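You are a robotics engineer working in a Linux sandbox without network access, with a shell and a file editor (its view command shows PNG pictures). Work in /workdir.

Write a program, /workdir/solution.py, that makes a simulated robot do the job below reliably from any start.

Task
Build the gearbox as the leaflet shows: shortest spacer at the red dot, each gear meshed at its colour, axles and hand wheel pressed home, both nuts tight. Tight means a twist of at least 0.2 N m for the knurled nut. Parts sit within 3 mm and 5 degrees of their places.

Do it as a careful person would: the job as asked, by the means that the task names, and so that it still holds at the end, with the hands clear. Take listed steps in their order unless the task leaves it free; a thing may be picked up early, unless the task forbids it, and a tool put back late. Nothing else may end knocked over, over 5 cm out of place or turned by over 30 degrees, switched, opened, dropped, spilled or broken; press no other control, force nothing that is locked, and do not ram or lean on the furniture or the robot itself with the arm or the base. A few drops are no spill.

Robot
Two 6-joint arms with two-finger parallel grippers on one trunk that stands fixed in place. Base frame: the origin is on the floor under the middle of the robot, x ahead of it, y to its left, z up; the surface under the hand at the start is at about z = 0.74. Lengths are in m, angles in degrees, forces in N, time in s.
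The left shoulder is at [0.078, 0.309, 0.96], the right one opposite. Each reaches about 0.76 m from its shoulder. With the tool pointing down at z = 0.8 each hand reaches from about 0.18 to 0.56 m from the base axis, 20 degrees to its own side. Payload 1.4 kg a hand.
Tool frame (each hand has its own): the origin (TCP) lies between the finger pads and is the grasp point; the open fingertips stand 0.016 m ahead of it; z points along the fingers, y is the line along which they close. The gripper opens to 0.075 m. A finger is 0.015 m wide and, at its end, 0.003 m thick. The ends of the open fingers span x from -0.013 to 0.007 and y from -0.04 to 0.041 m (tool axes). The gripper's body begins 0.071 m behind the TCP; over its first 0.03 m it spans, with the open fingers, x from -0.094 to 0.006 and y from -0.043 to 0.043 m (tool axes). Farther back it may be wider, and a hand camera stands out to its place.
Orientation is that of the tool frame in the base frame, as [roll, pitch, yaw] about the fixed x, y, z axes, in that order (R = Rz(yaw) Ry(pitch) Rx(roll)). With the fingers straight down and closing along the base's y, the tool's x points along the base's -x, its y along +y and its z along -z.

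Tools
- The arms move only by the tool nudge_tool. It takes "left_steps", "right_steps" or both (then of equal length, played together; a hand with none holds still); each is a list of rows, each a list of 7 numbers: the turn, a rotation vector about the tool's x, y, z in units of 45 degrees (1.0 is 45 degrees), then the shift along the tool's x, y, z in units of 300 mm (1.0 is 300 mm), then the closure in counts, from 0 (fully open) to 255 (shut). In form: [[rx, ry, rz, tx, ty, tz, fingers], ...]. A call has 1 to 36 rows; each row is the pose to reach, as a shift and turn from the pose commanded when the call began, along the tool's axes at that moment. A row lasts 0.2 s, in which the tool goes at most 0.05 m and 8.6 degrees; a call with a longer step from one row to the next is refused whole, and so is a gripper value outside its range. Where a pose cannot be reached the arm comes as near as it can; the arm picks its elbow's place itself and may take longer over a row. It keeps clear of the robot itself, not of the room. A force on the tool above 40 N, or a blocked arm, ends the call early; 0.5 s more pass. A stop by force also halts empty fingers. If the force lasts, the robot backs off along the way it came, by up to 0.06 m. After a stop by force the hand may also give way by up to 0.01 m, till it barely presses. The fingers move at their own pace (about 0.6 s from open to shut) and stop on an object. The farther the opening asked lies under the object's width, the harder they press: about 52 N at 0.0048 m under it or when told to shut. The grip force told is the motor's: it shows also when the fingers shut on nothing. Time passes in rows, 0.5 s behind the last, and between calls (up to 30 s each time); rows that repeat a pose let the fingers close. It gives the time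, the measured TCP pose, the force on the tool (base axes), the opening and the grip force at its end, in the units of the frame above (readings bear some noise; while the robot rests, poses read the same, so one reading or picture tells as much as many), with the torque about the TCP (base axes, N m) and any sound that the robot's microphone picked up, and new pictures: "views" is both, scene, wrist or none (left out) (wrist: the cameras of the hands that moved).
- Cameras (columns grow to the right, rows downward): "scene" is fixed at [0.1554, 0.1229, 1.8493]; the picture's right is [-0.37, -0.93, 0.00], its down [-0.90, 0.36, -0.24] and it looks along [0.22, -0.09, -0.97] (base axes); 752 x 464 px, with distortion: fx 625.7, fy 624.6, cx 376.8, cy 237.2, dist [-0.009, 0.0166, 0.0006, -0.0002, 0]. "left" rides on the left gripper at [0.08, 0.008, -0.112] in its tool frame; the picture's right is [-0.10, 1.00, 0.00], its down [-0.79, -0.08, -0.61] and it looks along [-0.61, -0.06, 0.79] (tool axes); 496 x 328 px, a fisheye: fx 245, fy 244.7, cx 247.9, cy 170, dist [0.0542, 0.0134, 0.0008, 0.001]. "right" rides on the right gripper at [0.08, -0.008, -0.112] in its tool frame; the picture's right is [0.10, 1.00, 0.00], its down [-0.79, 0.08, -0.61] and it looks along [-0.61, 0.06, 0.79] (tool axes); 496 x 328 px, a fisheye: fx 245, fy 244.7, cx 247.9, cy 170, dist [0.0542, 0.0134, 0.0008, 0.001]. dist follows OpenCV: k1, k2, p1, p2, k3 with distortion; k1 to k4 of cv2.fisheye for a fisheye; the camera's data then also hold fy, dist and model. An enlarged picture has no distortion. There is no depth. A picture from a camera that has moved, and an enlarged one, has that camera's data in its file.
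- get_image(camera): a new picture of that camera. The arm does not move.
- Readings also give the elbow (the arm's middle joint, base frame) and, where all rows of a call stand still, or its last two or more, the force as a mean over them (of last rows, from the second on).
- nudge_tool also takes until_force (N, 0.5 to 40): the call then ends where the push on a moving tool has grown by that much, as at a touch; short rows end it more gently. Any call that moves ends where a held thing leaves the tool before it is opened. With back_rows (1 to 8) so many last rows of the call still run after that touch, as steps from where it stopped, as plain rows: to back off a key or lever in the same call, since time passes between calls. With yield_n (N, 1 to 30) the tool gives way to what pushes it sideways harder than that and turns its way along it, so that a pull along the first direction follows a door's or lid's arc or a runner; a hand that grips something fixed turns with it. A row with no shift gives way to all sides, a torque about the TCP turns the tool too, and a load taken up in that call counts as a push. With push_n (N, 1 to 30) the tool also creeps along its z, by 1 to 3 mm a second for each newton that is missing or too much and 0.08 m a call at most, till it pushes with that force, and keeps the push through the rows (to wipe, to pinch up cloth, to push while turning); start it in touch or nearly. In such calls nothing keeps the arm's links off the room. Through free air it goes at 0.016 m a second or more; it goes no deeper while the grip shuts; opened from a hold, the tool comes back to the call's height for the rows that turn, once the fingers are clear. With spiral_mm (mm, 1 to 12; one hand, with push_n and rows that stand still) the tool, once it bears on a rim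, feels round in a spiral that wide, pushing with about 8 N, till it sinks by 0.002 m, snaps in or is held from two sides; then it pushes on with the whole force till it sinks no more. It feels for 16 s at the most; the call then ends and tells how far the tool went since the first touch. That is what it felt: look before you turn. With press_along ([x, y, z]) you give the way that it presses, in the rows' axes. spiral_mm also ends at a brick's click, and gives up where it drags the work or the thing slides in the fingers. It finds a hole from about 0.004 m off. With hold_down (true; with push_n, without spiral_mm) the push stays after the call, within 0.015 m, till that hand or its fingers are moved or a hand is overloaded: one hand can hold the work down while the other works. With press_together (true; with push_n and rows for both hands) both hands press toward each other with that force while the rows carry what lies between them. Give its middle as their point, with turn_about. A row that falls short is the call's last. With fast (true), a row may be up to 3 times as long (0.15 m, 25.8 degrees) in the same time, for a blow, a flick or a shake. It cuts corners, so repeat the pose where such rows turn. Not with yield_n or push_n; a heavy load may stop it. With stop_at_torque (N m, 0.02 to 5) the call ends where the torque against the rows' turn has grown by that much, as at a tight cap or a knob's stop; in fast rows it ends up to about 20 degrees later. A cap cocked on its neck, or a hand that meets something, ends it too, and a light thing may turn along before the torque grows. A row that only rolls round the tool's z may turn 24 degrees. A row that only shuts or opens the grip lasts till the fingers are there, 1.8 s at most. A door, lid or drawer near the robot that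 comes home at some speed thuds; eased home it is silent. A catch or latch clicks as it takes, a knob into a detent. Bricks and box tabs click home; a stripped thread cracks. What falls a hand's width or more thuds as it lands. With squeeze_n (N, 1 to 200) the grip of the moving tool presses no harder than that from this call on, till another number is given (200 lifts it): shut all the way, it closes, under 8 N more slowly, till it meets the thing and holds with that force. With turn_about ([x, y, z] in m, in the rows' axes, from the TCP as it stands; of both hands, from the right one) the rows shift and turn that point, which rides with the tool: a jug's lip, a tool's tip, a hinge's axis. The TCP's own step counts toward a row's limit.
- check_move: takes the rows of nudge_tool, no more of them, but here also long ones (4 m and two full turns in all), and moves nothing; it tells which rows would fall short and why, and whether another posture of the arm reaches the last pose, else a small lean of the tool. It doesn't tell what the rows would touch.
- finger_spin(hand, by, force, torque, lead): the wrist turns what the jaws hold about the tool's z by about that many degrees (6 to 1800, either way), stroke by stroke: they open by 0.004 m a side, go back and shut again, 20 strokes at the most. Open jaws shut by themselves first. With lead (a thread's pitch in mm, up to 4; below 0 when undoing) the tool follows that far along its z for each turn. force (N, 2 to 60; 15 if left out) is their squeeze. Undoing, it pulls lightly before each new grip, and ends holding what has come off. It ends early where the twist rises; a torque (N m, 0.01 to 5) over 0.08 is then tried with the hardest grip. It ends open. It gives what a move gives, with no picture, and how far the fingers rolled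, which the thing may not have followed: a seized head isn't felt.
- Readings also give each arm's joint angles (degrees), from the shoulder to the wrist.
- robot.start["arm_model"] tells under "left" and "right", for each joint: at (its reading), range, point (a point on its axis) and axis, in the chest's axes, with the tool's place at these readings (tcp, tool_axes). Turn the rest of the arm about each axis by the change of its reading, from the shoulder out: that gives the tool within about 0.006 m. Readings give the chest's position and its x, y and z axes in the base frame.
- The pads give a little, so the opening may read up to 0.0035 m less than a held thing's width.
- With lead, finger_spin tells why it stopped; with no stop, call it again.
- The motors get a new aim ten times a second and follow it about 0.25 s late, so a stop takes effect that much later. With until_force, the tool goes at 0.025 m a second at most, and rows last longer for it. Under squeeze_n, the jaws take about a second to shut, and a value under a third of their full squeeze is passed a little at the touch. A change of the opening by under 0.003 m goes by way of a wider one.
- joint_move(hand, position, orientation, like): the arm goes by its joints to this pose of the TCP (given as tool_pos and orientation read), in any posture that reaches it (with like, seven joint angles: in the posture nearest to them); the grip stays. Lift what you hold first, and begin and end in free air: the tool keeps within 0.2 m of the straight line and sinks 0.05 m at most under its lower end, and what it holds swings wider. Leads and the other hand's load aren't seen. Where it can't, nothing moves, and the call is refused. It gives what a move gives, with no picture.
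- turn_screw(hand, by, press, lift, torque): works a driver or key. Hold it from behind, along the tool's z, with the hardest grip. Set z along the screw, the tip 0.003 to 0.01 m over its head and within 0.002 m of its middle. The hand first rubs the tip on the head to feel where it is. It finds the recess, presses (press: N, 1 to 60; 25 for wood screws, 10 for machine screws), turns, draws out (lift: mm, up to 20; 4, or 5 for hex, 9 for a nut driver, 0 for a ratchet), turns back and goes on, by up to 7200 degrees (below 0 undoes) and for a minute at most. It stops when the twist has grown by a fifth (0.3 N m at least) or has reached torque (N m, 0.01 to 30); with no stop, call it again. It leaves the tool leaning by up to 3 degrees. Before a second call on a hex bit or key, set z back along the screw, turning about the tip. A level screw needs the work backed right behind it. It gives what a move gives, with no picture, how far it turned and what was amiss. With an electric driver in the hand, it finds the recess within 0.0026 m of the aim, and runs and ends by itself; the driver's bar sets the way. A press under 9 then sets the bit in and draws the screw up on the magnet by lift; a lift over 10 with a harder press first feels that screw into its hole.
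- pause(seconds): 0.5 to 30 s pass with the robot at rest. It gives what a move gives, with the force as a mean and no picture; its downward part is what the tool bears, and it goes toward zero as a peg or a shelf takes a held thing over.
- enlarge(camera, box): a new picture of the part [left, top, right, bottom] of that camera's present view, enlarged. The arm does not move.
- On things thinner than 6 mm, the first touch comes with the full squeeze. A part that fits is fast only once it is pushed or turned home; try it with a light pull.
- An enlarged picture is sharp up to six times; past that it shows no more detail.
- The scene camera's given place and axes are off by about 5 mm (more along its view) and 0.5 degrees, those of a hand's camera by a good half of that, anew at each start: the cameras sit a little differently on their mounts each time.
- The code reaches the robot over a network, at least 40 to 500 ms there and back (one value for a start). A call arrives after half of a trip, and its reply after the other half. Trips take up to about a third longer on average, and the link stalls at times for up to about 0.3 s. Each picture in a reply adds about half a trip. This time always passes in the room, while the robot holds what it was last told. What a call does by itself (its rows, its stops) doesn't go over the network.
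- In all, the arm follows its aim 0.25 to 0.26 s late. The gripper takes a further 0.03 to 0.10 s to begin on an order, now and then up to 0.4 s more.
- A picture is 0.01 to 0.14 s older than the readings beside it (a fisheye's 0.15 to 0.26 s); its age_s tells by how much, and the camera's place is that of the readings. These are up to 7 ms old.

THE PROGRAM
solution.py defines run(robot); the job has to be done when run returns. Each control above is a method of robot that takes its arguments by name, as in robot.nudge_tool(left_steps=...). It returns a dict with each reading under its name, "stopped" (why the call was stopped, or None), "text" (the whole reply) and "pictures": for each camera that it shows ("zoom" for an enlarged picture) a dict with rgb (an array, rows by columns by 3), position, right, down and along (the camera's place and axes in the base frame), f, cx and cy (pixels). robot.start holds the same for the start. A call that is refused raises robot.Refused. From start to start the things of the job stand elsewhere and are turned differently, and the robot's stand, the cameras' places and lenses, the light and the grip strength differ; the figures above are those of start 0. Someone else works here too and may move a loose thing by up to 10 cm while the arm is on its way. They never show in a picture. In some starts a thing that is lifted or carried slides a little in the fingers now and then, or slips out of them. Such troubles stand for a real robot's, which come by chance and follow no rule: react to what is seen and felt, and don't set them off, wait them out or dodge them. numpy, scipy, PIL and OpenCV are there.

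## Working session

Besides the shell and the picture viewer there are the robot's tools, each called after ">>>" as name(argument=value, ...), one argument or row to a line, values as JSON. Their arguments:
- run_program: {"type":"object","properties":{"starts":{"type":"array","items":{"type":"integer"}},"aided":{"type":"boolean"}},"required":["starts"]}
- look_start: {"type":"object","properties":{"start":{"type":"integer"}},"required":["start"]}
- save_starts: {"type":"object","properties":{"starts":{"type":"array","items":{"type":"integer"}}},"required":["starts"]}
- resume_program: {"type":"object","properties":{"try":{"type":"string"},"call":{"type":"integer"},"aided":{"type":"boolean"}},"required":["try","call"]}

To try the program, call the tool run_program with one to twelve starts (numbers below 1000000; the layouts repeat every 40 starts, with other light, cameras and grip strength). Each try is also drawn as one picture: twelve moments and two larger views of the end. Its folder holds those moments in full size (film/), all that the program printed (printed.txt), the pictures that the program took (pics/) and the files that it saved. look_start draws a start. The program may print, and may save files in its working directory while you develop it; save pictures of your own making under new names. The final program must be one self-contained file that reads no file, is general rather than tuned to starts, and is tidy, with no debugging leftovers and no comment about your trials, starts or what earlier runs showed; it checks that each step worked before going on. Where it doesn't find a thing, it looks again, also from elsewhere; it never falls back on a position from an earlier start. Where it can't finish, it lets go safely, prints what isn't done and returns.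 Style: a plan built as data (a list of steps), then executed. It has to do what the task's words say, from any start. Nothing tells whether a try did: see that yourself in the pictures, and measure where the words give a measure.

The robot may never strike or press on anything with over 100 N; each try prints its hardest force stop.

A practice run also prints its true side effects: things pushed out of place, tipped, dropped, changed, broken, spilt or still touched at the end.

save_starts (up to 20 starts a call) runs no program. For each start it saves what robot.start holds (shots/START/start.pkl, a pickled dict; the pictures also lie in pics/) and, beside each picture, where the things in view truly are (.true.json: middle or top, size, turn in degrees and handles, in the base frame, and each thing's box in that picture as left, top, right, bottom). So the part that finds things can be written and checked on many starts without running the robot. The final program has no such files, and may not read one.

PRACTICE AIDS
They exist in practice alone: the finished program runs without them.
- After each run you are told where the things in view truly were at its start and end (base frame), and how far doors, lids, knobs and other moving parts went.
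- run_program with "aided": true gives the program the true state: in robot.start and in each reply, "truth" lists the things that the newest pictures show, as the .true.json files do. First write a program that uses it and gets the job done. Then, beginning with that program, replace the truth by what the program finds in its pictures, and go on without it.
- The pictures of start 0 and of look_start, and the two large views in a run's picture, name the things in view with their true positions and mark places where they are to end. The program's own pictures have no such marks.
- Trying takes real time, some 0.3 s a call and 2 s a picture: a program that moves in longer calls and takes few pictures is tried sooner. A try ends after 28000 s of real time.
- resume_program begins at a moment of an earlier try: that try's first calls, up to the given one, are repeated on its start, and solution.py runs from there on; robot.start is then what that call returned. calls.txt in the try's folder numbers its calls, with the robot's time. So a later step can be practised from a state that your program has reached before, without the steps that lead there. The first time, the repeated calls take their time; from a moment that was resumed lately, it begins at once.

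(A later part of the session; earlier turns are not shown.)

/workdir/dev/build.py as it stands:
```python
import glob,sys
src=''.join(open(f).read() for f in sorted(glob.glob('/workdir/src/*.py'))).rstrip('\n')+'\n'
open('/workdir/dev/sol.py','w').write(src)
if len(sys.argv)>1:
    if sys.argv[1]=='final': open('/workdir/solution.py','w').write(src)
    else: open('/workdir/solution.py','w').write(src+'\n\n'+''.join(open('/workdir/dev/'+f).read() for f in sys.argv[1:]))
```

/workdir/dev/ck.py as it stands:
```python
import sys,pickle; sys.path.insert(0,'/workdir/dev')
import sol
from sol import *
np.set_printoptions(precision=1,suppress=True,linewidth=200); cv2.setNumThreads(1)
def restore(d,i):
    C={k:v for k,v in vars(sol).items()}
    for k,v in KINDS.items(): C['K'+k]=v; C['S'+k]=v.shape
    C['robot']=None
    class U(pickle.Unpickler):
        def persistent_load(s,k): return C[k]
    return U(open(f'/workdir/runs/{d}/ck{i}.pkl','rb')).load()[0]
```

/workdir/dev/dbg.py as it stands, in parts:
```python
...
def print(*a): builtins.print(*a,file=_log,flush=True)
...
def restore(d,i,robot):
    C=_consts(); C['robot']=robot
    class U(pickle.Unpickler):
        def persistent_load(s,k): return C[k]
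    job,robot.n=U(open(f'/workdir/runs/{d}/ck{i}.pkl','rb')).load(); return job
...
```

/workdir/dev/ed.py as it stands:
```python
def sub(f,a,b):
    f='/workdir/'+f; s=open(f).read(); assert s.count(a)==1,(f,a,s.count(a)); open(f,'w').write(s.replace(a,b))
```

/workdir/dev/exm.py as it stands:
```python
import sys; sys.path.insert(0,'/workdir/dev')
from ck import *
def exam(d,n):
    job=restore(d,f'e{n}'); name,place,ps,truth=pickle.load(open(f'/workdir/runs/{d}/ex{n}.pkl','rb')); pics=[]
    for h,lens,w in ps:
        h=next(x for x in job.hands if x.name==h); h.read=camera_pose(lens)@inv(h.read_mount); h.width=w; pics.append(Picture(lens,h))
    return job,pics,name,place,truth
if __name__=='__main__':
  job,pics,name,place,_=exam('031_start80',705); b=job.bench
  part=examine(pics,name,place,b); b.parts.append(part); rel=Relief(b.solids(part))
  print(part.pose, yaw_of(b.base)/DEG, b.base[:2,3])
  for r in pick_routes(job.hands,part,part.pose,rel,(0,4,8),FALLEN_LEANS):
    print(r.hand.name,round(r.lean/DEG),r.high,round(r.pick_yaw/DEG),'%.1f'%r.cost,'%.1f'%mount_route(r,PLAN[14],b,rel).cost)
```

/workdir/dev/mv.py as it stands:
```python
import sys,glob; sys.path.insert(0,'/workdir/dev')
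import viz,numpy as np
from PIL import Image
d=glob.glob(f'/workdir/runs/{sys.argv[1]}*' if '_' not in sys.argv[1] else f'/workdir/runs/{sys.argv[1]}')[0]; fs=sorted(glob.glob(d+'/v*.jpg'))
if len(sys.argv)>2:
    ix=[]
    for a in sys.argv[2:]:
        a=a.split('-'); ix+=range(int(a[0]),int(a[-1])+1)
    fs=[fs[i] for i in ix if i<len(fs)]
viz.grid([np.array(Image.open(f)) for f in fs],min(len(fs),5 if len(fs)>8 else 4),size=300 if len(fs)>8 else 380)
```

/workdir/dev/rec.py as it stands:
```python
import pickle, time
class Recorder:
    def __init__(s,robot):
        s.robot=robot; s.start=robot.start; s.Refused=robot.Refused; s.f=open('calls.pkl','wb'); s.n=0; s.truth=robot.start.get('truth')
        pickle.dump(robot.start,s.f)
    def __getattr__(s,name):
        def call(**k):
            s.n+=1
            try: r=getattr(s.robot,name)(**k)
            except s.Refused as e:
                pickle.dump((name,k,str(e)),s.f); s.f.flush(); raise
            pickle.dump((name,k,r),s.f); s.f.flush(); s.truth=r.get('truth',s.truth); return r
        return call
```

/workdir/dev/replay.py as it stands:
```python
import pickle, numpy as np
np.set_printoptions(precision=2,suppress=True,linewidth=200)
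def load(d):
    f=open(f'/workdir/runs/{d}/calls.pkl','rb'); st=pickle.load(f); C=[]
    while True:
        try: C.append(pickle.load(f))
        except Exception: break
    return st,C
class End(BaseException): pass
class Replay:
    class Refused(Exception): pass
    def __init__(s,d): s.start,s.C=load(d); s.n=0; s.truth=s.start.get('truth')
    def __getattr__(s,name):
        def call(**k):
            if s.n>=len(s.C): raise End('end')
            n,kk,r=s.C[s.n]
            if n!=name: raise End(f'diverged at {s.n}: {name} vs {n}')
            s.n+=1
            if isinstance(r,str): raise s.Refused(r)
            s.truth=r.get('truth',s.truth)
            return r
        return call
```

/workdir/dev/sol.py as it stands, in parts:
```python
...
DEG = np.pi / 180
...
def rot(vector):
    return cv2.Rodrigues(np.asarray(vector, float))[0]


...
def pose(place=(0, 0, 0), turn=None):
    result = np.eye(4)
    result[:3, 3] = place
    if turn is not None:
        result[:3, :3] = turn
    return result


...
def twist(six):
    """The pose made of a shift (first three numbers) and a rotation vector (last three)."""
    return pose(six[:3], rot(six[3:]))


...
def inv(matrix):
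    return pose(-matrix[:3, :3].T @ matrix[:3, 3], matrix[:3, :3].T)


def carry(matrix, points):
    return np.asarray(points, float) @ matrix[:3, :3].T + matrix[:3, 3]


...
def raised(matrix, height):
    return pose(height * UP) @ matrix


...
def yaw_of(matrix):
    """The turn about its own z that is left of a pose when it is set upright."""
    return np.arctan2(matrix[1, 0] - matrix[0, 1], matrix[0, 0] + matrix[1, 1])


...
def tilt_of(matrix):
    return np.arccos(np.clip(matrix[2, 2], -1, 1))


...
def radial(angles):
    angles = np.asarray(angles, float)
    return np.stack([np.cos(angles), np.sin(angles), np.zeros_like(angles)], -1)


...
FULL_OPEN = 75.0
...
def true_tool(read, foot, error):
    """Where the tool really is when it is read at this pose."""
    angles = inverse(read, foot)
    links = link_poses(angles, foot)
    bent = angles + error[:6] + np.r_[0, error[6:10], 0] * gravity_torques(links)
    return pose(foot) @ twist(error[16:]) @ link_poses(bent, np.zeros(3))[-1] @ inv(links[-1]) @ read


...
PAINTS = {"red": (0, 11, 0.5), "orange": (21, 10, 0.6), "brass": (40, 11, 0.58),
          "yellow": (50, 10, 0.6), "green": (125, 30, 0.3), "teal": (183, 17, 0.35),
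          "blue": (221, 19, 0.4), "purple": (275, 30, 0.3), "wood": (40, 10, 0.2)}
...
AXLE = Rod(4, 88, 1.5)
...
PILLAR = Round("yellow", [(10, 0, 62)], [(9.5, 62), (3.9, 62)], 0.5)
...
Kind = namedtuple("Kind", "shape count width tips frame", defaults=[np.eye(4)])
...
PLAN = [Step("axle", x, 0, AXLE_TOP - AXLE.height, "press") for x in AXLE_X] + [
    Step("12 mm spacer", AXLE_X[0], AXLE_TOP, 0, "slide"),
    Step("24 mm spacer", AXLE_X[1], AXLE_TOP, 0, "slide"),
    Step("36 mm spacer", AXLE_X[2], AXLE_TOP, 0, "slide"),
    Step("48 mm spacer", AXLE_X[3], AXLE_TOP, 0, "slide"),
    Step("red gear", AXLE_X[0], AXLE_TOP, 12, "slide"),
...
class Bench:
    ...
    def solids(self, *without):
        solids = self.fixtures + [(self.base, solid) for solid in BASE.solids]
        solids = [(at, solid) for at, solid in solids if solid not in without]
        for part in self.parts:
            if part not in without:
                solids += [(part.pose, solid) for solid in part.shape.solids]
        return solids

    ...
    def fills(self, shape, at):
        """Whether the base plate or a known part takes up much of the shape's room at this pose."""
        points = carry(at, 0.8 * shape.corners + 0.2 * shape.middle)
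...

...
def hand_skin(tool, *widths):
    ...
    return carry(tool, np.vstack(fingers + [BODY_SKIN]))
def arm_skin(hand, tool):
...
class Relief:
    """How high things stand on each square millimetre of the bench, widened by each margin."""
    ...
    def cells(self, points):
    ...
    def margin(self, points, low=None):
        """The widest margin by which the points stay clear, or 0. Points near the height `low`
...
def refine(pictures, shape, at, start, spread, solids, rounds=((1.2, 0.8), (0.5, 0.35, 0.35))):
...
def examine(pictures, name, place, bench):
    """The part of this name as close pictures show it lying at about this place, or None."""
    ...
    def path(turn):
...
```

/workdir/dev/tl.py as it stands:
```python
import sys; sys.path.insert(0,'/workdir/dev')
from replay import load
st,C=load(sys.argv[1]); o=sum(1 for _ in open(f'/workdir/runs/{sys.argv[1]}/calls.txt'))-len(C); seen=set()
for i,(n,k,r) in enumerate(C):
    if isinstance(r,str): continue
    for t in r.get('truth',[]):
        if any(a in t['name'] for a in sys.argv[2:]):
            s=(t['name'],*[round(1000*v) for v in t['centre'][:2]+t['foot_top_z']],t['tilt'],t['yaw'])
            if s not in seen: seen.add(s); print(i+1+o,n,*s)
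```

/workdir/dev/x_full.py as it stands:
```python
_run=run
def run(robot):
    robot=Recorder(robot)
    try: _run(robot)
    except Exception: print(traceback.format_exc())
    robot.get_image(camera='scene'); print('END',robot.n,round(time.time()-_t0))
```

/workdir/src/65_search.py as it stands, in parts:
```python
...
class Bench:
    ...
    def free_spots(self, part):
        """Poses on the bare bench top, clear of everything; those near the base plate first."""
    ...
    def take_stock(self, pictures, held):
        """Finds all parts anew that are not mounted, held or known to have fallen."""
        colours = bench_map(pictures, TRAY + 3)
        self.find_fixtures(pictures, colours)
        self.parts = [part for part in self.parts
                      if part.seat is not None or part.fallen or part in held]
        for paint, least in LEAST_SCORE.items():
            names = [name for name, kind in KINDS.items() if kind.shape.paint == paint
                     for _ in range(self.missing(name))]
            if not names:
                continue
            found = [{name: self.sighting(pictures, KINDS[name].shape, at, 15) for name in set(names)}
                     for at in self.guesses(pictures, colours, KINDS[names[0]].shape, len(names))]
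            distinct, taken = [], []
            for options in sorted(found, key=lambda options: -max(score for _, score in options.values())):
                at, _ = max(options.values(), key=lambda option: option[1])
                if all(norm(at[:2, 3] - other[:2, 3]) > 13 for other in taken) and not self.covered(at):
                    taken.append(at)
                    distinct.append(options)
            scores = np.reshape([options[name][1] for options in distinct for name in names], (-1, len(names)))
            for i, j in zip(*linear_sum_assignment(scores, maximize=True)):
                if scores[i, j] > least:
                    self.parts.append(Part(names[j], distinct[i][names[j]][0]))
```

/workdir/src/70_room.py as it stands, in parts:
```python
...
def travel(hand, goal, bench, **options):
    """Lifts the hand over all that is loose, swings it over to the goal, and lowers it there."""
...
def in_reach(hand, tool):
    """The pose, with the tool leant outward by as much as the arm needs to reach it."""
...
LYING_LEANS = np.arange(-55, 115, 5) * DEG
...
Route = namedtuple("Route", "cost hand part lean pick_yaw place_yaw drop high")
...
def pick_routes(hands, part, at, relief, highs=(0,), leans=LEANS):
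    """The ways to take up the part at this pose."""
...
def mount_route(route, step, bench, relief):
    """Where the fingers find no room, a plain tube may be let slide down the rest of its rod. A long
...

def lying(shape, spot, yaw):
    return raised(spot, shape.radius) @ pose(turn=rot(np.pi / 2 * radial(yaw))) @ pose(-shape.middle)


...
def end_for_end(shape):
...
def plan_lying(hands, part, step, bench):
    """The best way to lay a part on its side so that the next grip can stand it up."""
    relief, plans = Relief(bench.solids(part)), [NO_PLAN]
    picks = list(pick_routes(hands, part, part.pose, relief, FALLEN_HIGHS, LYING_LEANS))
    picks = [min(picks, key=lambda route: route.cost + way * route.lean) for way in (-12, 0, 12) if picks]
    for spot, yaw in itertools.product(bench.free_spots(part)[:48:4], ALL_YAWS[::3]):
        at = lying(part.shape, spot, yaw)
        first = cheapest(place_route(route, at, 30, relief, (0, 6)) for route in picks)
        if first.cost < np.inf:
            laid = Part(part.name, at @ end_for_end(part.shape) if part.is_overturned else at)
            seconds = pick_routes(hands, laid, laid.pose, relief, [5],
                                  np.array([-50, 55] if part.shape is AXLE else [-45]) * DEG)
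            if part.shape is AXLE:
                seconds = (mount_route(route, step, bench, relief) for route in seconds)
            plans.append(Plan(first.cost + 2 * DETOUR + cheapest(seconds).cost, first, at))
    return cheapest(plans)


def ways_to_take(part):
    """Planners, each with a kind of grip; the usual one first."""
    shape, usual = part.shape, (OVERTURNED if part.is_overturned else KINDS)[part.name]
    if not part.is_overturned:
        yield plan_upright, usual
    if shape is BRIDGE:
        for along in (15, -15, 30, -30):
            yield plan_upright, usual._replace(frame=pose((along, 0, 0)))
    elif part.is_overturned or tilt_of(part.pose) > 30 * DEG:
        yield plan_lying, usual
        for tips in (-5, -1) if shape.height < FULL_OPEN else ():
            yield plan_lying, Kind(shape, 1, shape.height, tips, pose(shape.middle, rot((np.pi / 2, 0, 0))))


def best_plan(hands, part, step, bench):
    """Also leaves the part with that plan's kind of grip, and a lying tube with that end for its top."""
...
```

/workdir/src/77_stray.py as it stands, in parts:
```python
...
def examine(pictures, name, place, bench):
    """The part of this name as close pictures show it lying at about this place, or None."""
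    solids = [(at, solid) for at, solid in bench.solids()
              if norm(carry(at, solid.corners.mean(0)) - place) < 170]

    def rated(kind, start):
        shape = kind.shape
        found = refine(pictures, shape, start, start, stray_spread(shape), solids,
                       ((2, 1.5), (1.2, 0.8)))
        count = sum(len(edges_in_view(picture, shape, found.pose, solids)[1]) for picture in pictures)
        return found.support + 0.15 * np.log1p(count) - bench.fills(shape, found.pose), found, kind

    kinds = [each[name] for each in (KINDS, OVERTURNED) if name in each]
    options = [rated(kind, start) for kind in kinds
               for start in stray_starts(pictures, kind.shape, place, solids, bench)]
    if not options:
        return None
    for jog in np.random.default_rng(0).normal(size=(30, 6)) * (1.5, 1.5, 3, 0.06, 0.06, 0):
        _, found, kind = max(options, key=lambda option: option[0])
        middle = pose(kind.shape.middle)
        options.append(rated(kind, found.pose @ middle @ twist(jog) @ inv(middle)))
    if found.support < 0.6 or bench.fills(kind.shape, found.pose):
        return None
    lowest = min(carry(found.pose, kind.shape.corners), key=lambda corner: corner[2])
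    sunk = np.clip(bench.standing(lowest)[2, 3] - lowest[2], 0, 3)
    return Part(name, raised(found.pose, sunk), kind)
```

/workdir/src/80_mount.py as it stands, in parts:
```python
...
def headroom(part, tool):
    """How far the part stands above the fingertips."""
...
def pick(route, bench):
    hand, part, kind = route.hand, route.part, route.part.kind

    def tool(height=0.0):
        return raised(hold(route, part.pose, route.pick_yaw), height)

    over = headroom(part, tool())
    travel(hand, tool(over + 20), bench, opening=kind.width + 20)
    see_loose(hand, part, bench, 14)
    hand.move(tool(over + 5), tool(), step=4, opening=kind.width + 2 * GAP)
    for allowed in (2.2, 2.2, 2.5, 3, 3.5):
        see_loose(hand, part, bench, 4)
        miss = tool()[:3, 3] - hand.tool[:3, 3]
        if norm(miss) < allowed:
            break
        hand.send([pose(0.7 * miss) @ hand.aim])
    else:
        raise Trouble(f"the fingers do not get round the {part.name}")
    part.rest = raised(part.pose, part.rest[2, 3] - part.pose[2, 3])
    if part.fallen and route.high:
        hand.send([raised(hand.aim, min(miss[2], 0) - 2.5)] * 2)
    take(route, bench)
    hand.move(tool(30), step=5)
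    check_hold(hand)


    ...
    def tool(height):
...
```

View /tmp/a.png

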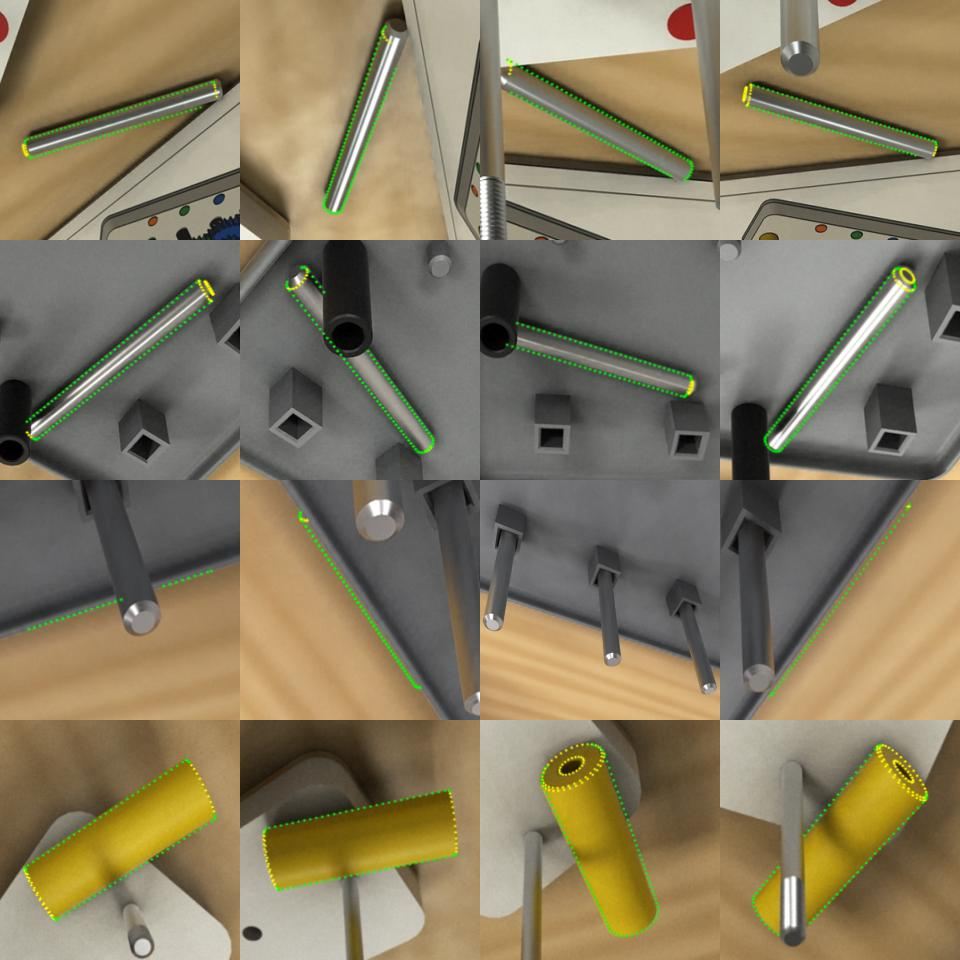

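```bash
cd /workdir; export OMP_NUM_THREADS=1; python3 dev/build.py; cat > /tmp/t2.py <<'E'
import sys,time; sys.path.insert(0,'/workdir/dev')
from exm import *
for d,i,nm in ((129,0,'axle'),(129,'e148','axle'),(129,1,'axle'),(129,'e245','axle'),(133,12,'pillar'),(133,'e150','pillar')):
    b=restore(f'032_start{d}',i).bench; print(d,i,[p.pose[:3,3] for p in b.parts if p.name==nm],[ (t[:2,3],round(yaw_of(t)/DEG)) for t in b.trays])
job,pics,name,place,truth=exam('032_start133',150); b=job.bench
L=[]
def r(*a,**k):
    f=refine(*a,**k); L.append(f); return f
sol.refine=r; examine(pics,name,place,b)
for f in L[:10]: print(carry(f.pose,PILLAR.middle),'%.0f %.2f'%(tilt_of(f.pose)/DEG,f.support),b.fills(PILLAR,f.pose))
E
python3 /tmp/t2.py | sed 's/array//g'; grep -n "LEAST_SCORE =" -A2 src/*.py; python3 dev/tl.py 032_start127 pillar base | awk '$1>150' | cut -c1-80 | head -40
```

```text
129 0 [([553.8, 294. , 744. ]), ([554.1, 349. , 744. ]), ([553.7, 458. , 744. ]), ([554.4, 404. , 744. ])] [(([472.3, 380.9]), 0), (([ 480.4, -199. ]), -4)]
129 e148 [([553.9, 457.4, 744. ])] [(([471.7, 380.1]), 0), (([ 480.4, -201.6]), -4)]
129 1 [([499.8, 164. , 745.9]), ([556.2, 404.4, 744. ]), ([596.5, 434.6, 742.1]), ([547.8, 403.4, 744. ])] [(([471.7, 380.1]), 0), (([ 480.4, -201.6]), -4)]
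129 e245 [([498.7, 162.7, 746. ]), ([596.5, 434.6, 742.1]), ([552.6, 402.6, 744. ])] [(([471.6, 381.2]), 0), (([ 480.2, -201.9]), -4)]
133 12 [([500.5, 252.5, 740. ]), ([ 647.5, -294. ,  740. ])] [(([460.7, 431.8]), -3), (([ 453.2, -135.4]), 0)]
133 e150 [([ 646.5, -295. ,  740. ])] [(([460.1, 435. ]), -3), (([ 454.3, -132.1]), 0)]
[505.8 246.1 772. ] 0 0.58 False
[505.4 245.  791.1] 0 0.23 False
[505.8 246.1 772. ] 0 0.58 False
[505.4 245.  791.1] 0 0.23 False
[507.8 252.8 772.2] 71 0.11 False
[504.  242.  771.7] 73 0.16 False
[505.9 247.  770.2] 88 0.15 False
[507.9 252.4 772.2] 74 0.15 False
[505.7 245.9 772.8] 0 0.60 False
[506.4 246.  769.4] 5 0.18 False
src/65_search.py:3:LEAST_SCORE = {"purple": 0.3, "yellow": 0.35, "orange": 0.35, "green": 0.35, "blue": 0.35,
src/65_search.py-4-               "red": 0.35, "teal": 0.3, "brass": 0.4, "black": 0.6, "steel": 0.22}
src/65_search.py-5-MAP_STEP = 2.5
162 nudge_tool gearbox pillar 318 -23 739 761 90 -161.0
163 nudge_tool gearbox pillar 319 -21 769 792 90 -161.0
164 nudge_tool gearbox pillar 349 65 867 934 164 -118.0
165 nudge_tool gearbox pillar 367 75 859 922 178 -106.0
167 enlarge gearbox pillar 366 75 859 921 179 -106.0
168 nudge_tool gearbox pillar 322 77 855 917 180 -106.0
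169 nudge_tool gearbox pillar 322 76 853 915 180 -106.0
170 enlarge gearbox pillar 322 77 853 915 180 -106.0
171 nudge_tool gearbox pillar 323 76 848 910 180 -106.0
172 nudge_tool gearbox pillar 324 75 841 904 180 -106.0
173 nudge_tool gearbox pillar 324 76 838 901 179 -105.0
174 nudge_tool gearbox pillar 323 75 826 888 179 -105.0
175 nudge_tool gearbox pillar 324 74 813 876 179 -105.0
176 nudge_tool gearbox pillar 324 74 800 862 180 -105.0
177 nudge_tool gearbox pillar 323 74 786 848 180 -105.0
178 nudge_tool gearbox pillar 323 74 772 834 180 -105.0
179 nudge_tool gearbox pillar 323 74 763 826 180 -105.0
181 nudge_tool gearbox pillar 323 74 762 824 180 -105.0
192 nudge_tool gearbox pillar 586 40 766 828 0 36.0
193 nudge_tool gearbox pillar 532 177 761 783 90 90.0
194 nudge_tool gearbox pillar 532 175 759 784 89 90.0
235 nudge_tool gearbox base 437 166 740 844 0 -8.0
235 nudge_tool gearbox pillar 562 167 759 784 89 60.0
235 nudge_tool gearbox pillar 330 182 762 824 180 -135.0
276 nudge_tool gearbox base 452 187 740 847 1 -21.0
276 nudge_tool gearbox pillar 600 160 739 782 75 52.0
276 nudge_tool gearbox pillar 351 226 765 827 179 -148.0
277 enlarge gearbox pillar 609 165 739 770 96 -144.0
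278 nudge_tool gearbox base 451 187 740 844 0 -21.0
278 nudge_tool gearbox pillar 640 176 737 764 90 15.0
278 nudge_tool gearbox pillar 351 227 762 824 180 -148.0
```

```bash
cd /workdir; export OMP_NUM_THREADS=1; cat > /tmp/t2.py <<'E'
import sys,time; sys.path.insert(0,'/workdir/dev')
from exm import *
from replay import load
job,pics,name,place,truth=exam('032_start127',234); b=job.bench
part=examine(pics,name,place,b); b.parts.append(part); h=job.hands[0]; print(job.hand.name)
st,C=load('032_start127'); n,k,r=C[234]; print(n,list(k),r['stopped'],r['left_ft_force'],r['left_tool_pos'],r['left_orientation'])
rel=Relief(b.solids())
for row in np.array(k['left_steps']):
    t=true_tool(h.aim@twist(np.r_[row[3:6]*300,row[:3]*45*DEG]),h.foot,h.error); w=75*(1-row[6]/255)
    sk=hand_skin(t,w); d=sk[:,2]-rel.heights[tuple(rel.cells(sk).T)][:,0]
    print(t[:3,3],t[:3,2]*10,'%.0f'%w,rel.margin(sk),rel.margin(hand_skin(t,29)),rel.margin(arm_skin(h,t)),'%.0f'%d.min(),carry(inv(t),sk[d.argmin()]))
E
python3 /tmp/t2.py; python3 dev/mv.py 032_start127 19-20
```

```text
left
nudge_tool ['left_steps'] None [0.9, -0.4, 0.5] [0.5203, 0.1743, 0.8295] [-153.5, 35.5, -166.6]
[530.83 157.55 881.4 ] [ 1.88  1.72 -9.67] 40 12 12 12 84 [ 5.7 22.8 14.5]
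[532.27 157.2  880.75] [ 2.19  1.3  -9.67] 40 12 12 12 82 [ 5.7 22.8 14.5]
[533.08 157.2  880.24] [ 2.51  0.89 -9.64] 40 12 12 12 81 [ 5.7 22.8 14.5]
[533.26 157.52 879.85] [ 2.84  0.48 -9.58] 40 12 12 12 79 [ 5.7 22.8 14.5]
[532.8  158.14 879.57] [ 3.17  0.08 -9.48] 40 12 12 12 78 [ 5.7 22.8 14.5]
[531.7  159.04 879.41] [ 3.5  -0.32 -9.36] 40 12 12 12 77 [ 5.7 22.8 14.5]
[529.93 160.2  879.36] [ 3.82 -0.71 -9.21] 40 12 12 12 69 [  5.7  -21.36 -32.94]
[527.52 161.59 879.41] [ 4.15 -1.09 -9.03] 40 12 12 12 54 [  5.7  -20.44 -16.96]
[524.44 163.19 879.58] [ 4.47 -1.46 -8.83] 40 12 12 12 42 [  5.7  -20.18  -2.9 ]
[520.71 164.97 879.86] [ 4.78 -1.82 -8.59] 40 12 12 12 34 [  5.7  -20.08   6.38]
[516.32 166.9  880.25] [ 5.08 -2.18 -8.34] 40 12 12 12 28 [  5.7 -20.   14.5]
[511.27 168.95 880.76] [ 5.36 -2.52 -8.05] 40 12 12 12 30 [  3.5 -20.   14.5]
[505.56 171.09 881.4 ] [ 5.64 -2.85 -7.75] 40 12 12 12 37 [ -5.3 -22.8  14.5]
[505.55 171.1  860.06] [ 5.64 -2.85 -7.75] 40 7 7 12 16 [ -5.3 -22.8  14.5]
[505.55 171.1  838.72] [ 5.64 -2.85 -7.75] 40 0 4 12 -6 [ -5.3 -22.8  14.5]
[505.56 171.09 817.4 ] [ 5.64 -2.85 -7.75] 40 0 4 12 -27 [ -5.3 -22.8  14.5]
[505.56 171.09 817.4 ] [ 5.64 -2.85 -7.75] 40 0 4 12 -27 [ -5.3 -22.8  14.5]
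```

View /workdir/runs/032_start127/film.png

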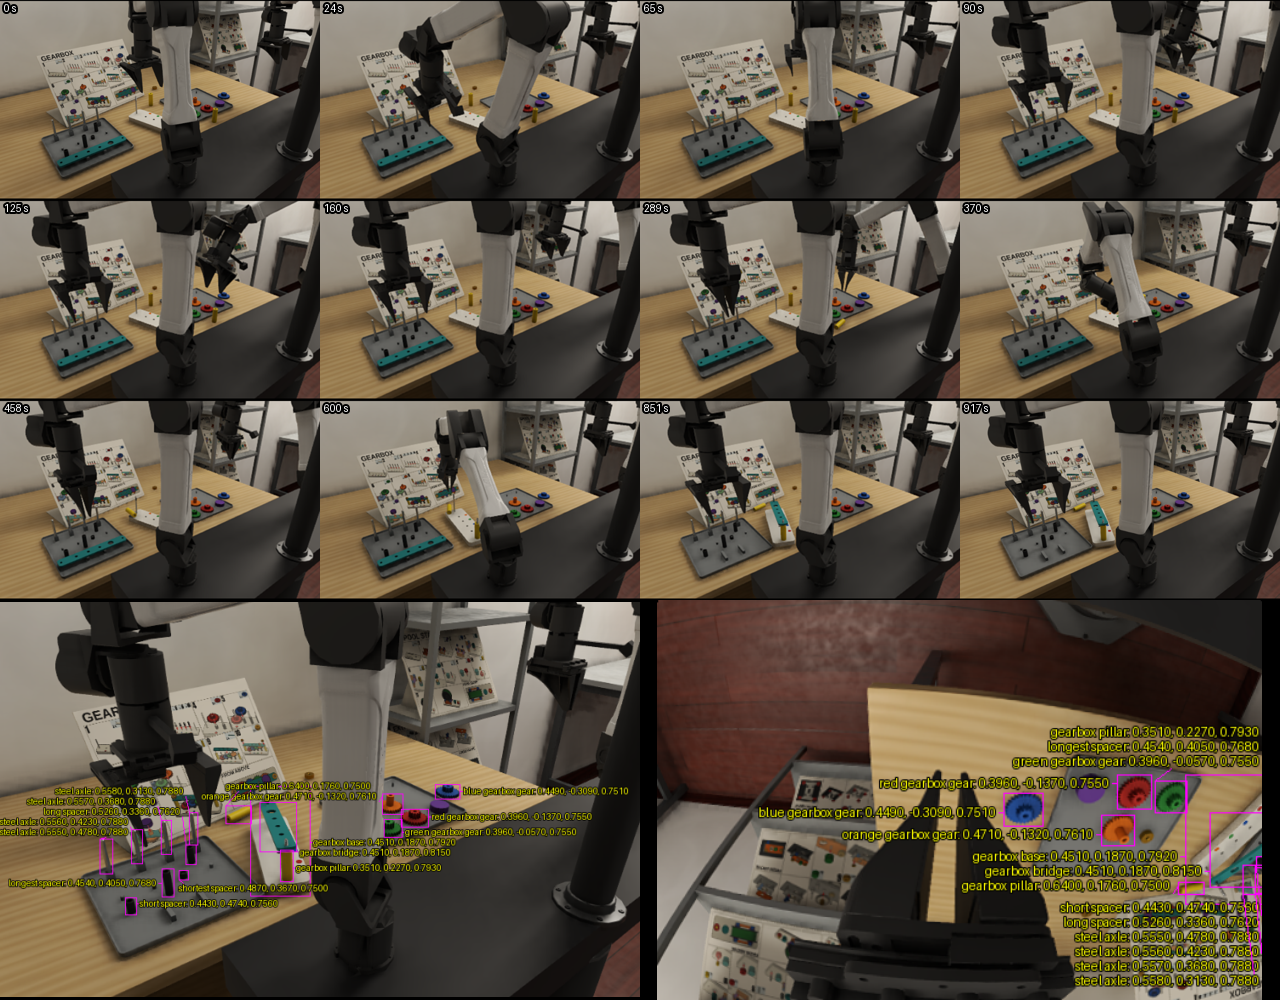

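```bash
cd /workdir; export OMP_NUM_THREADS=1; cat > /tmp/e.py <<'E'
import sys; sys.path.insert(0,'/workdir/dev')
from ed import sub
sub('src/80_mount.py','''    over = headroom(part, tool())
    travel(hand, tool(over + 20), bench, opening=kind.width + 20)
''','''    over, relief = headroom(part, tool()), Relief(bench.solids(part))
    lookout = max((in_reach(hand, tool(over + more)) for more in range(20, 100, 8)),
                  key=lambda at: min(relief.margin(hand_skin(at, kind.width + 20)), 7))
    travel(hand, lookout, bench, opening=kind.width + 20)
''')
sub('src/77_stray.py','if found.support < 0.6 or','if found.support < (0.45 if kind.shape.paint in PAINTS else 0.62) or')
sub('src/65_search.py','distinct, taken = [], []','distinct, taken = [], [part.pose for part in self.parts if part.name in names]')
sub('src/70_room.py','''def lying(shape, spot, yaw):
    return raised(spot, shape.radius) @ pose(turn=rot(np.pi / 2 * radial(yaw))) @ pose(-shape.middle)
''','''def lying(part, spot, yaw):
    """A part on its side. One that was upside down leans toward its foot, to topple onto it."""
    turn = rot((112 if part.is_overturned else 90) * DEG * radial(yaw))
    at = spot @ pose(turn=turn) @ pose(-part.shape.middle)
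    return raised(at, spot[2, 3] - carry(at, part.shape.corners)[:, 2].min())
''')
sub('src/70_room.py','lying(part.shape, spot, yaw)','lying(part, spot, yaw)')
sub('src/70_room.py','''        for tips in (-5, -1) if shape.height < FULL_OPEN else ():
            yield plan_lying, Kind(shape, 1, shape.height, tips, pose(shape.middle, rot((np.pi / 2, 0, 0))))
''','''        endwise = Kind(shape, 1, shape.height, 0, pose(shape.middle, rot((np.pi / 2, 0, 0))))
        for tips in (38, 50, 72) if shape is AXLE else (-5, -1):
            yield plan_lying, (usual if shape is AXLE else endwise)._replace(tips=tips)
''')
E
python3 /tmp/e.py; python3 dev/build.py; cat > /tmp/t2.py <<'E'
import sys,time; sys.path.insert(0,'/workdir/dev')
from exm import *
for d,n,i in eval(sys.argv[1]):
  job,pics,name,place,_=exam(f'032_start{d}',n); b=job.bench
  t=time.time(); part=examine(pics,name,place,b); print(d,n,name,part and carry(part.pose,part.shape.middle),'%.0fs'%(time.time()-t))
  if not part: continue
  b.parts.append(part); t=time.time(); c,r,s=best_plan(job.hands,part,PLAN[i],b)
  print('  cost %.1f'%c,r.hand and (r.hand.name,round(r.lean/DEG),r.high,r.drop,part.kind.width,part.kind.tips,part.kind.frame[:3,3]),s is not None and round(tilt_of(s)/DEG),'%.0fs'%(time.time()-t),flush=True)
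  if c==np.inf:
    rel=Relief(b.solids(part)); print(len(b.free_spots(part)))
    for at in (part.pose,part.pose@end_for_end(part.shape)): print([(r.hand.name[0],round(r.lean/DEG),r.high,round(r.cost,1)) for r in pick_routes(job.hands,part,at,rel,(5,),LYING_LEANS)])
    print([(h.name[0],l,round(mount_route(Route(0,h,part,l*DEG,0,0,0,0),PLAN[i],b,rel).cost,1)) for h in job.hands for l in (-55,-50,45,50,55,60,65)])
E
(python3 /tmp/t2.py "(121,261,3),(137,206,11)" > /tmp/o0 & python3 /tmp/t2.py "(135,264,3),(137,315,11)" > /tmp/o1; wait); cat /tmp/o0 /tmp/o1 | sed 's/np.float64//g'
```

```text
121 261 axle [539.4   9.8 744.3] 6s
  cost 11.0 ('right', -45, 5, 0, 8, 38, array([0., 0., 0.])) 90 28s
137 206 orange gear [336.8 -31.2 760.8] 6s
  cost 9.3 ('right', -55, 0, 6, 58.5, 23, array([0., 0., 0.])) 112 15s
135 264 axle [562.8 215.3 748.4] 6s
  cost 14.9 ('left', 85, 5, 0, 8, 38, array([0., 0., 0.])) 90 61s
137 315 orange gear [361.7 -47.6 761.2] 6s
  cost 8.6 ('left', -55, 0, 0, 58.5, 23, array([0., 0., 0.])) 112 16s
```

```bash
cd /workdir; export OMP_NUM_THREADS=1; python3 dev/build.py rec.py dbg.py x_full.py; python3 dev/fake.py 026_start3; rm -f runs/030_*/calls.pkl runs/02[78]_*/calls.pkl
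```

```text
026_start3 98 18 29s
axle 27 l 20; axle 54 l 25; axle 81 l 25; axle 110 l 30; 12 mm  135 l 20; 24 mm  160 l 25; 36 mm  185 l 30; 48 mm  210 l 35; red ge 235 l 50; blue g 260 r 45; green  286 l 30; orange 310 r 30; pillar 337 l 20; pillar 363 r 35; bridge 386 l 40; nut 494 l 50; nut 604 r 45; hand w 630 r 30; 72s
```

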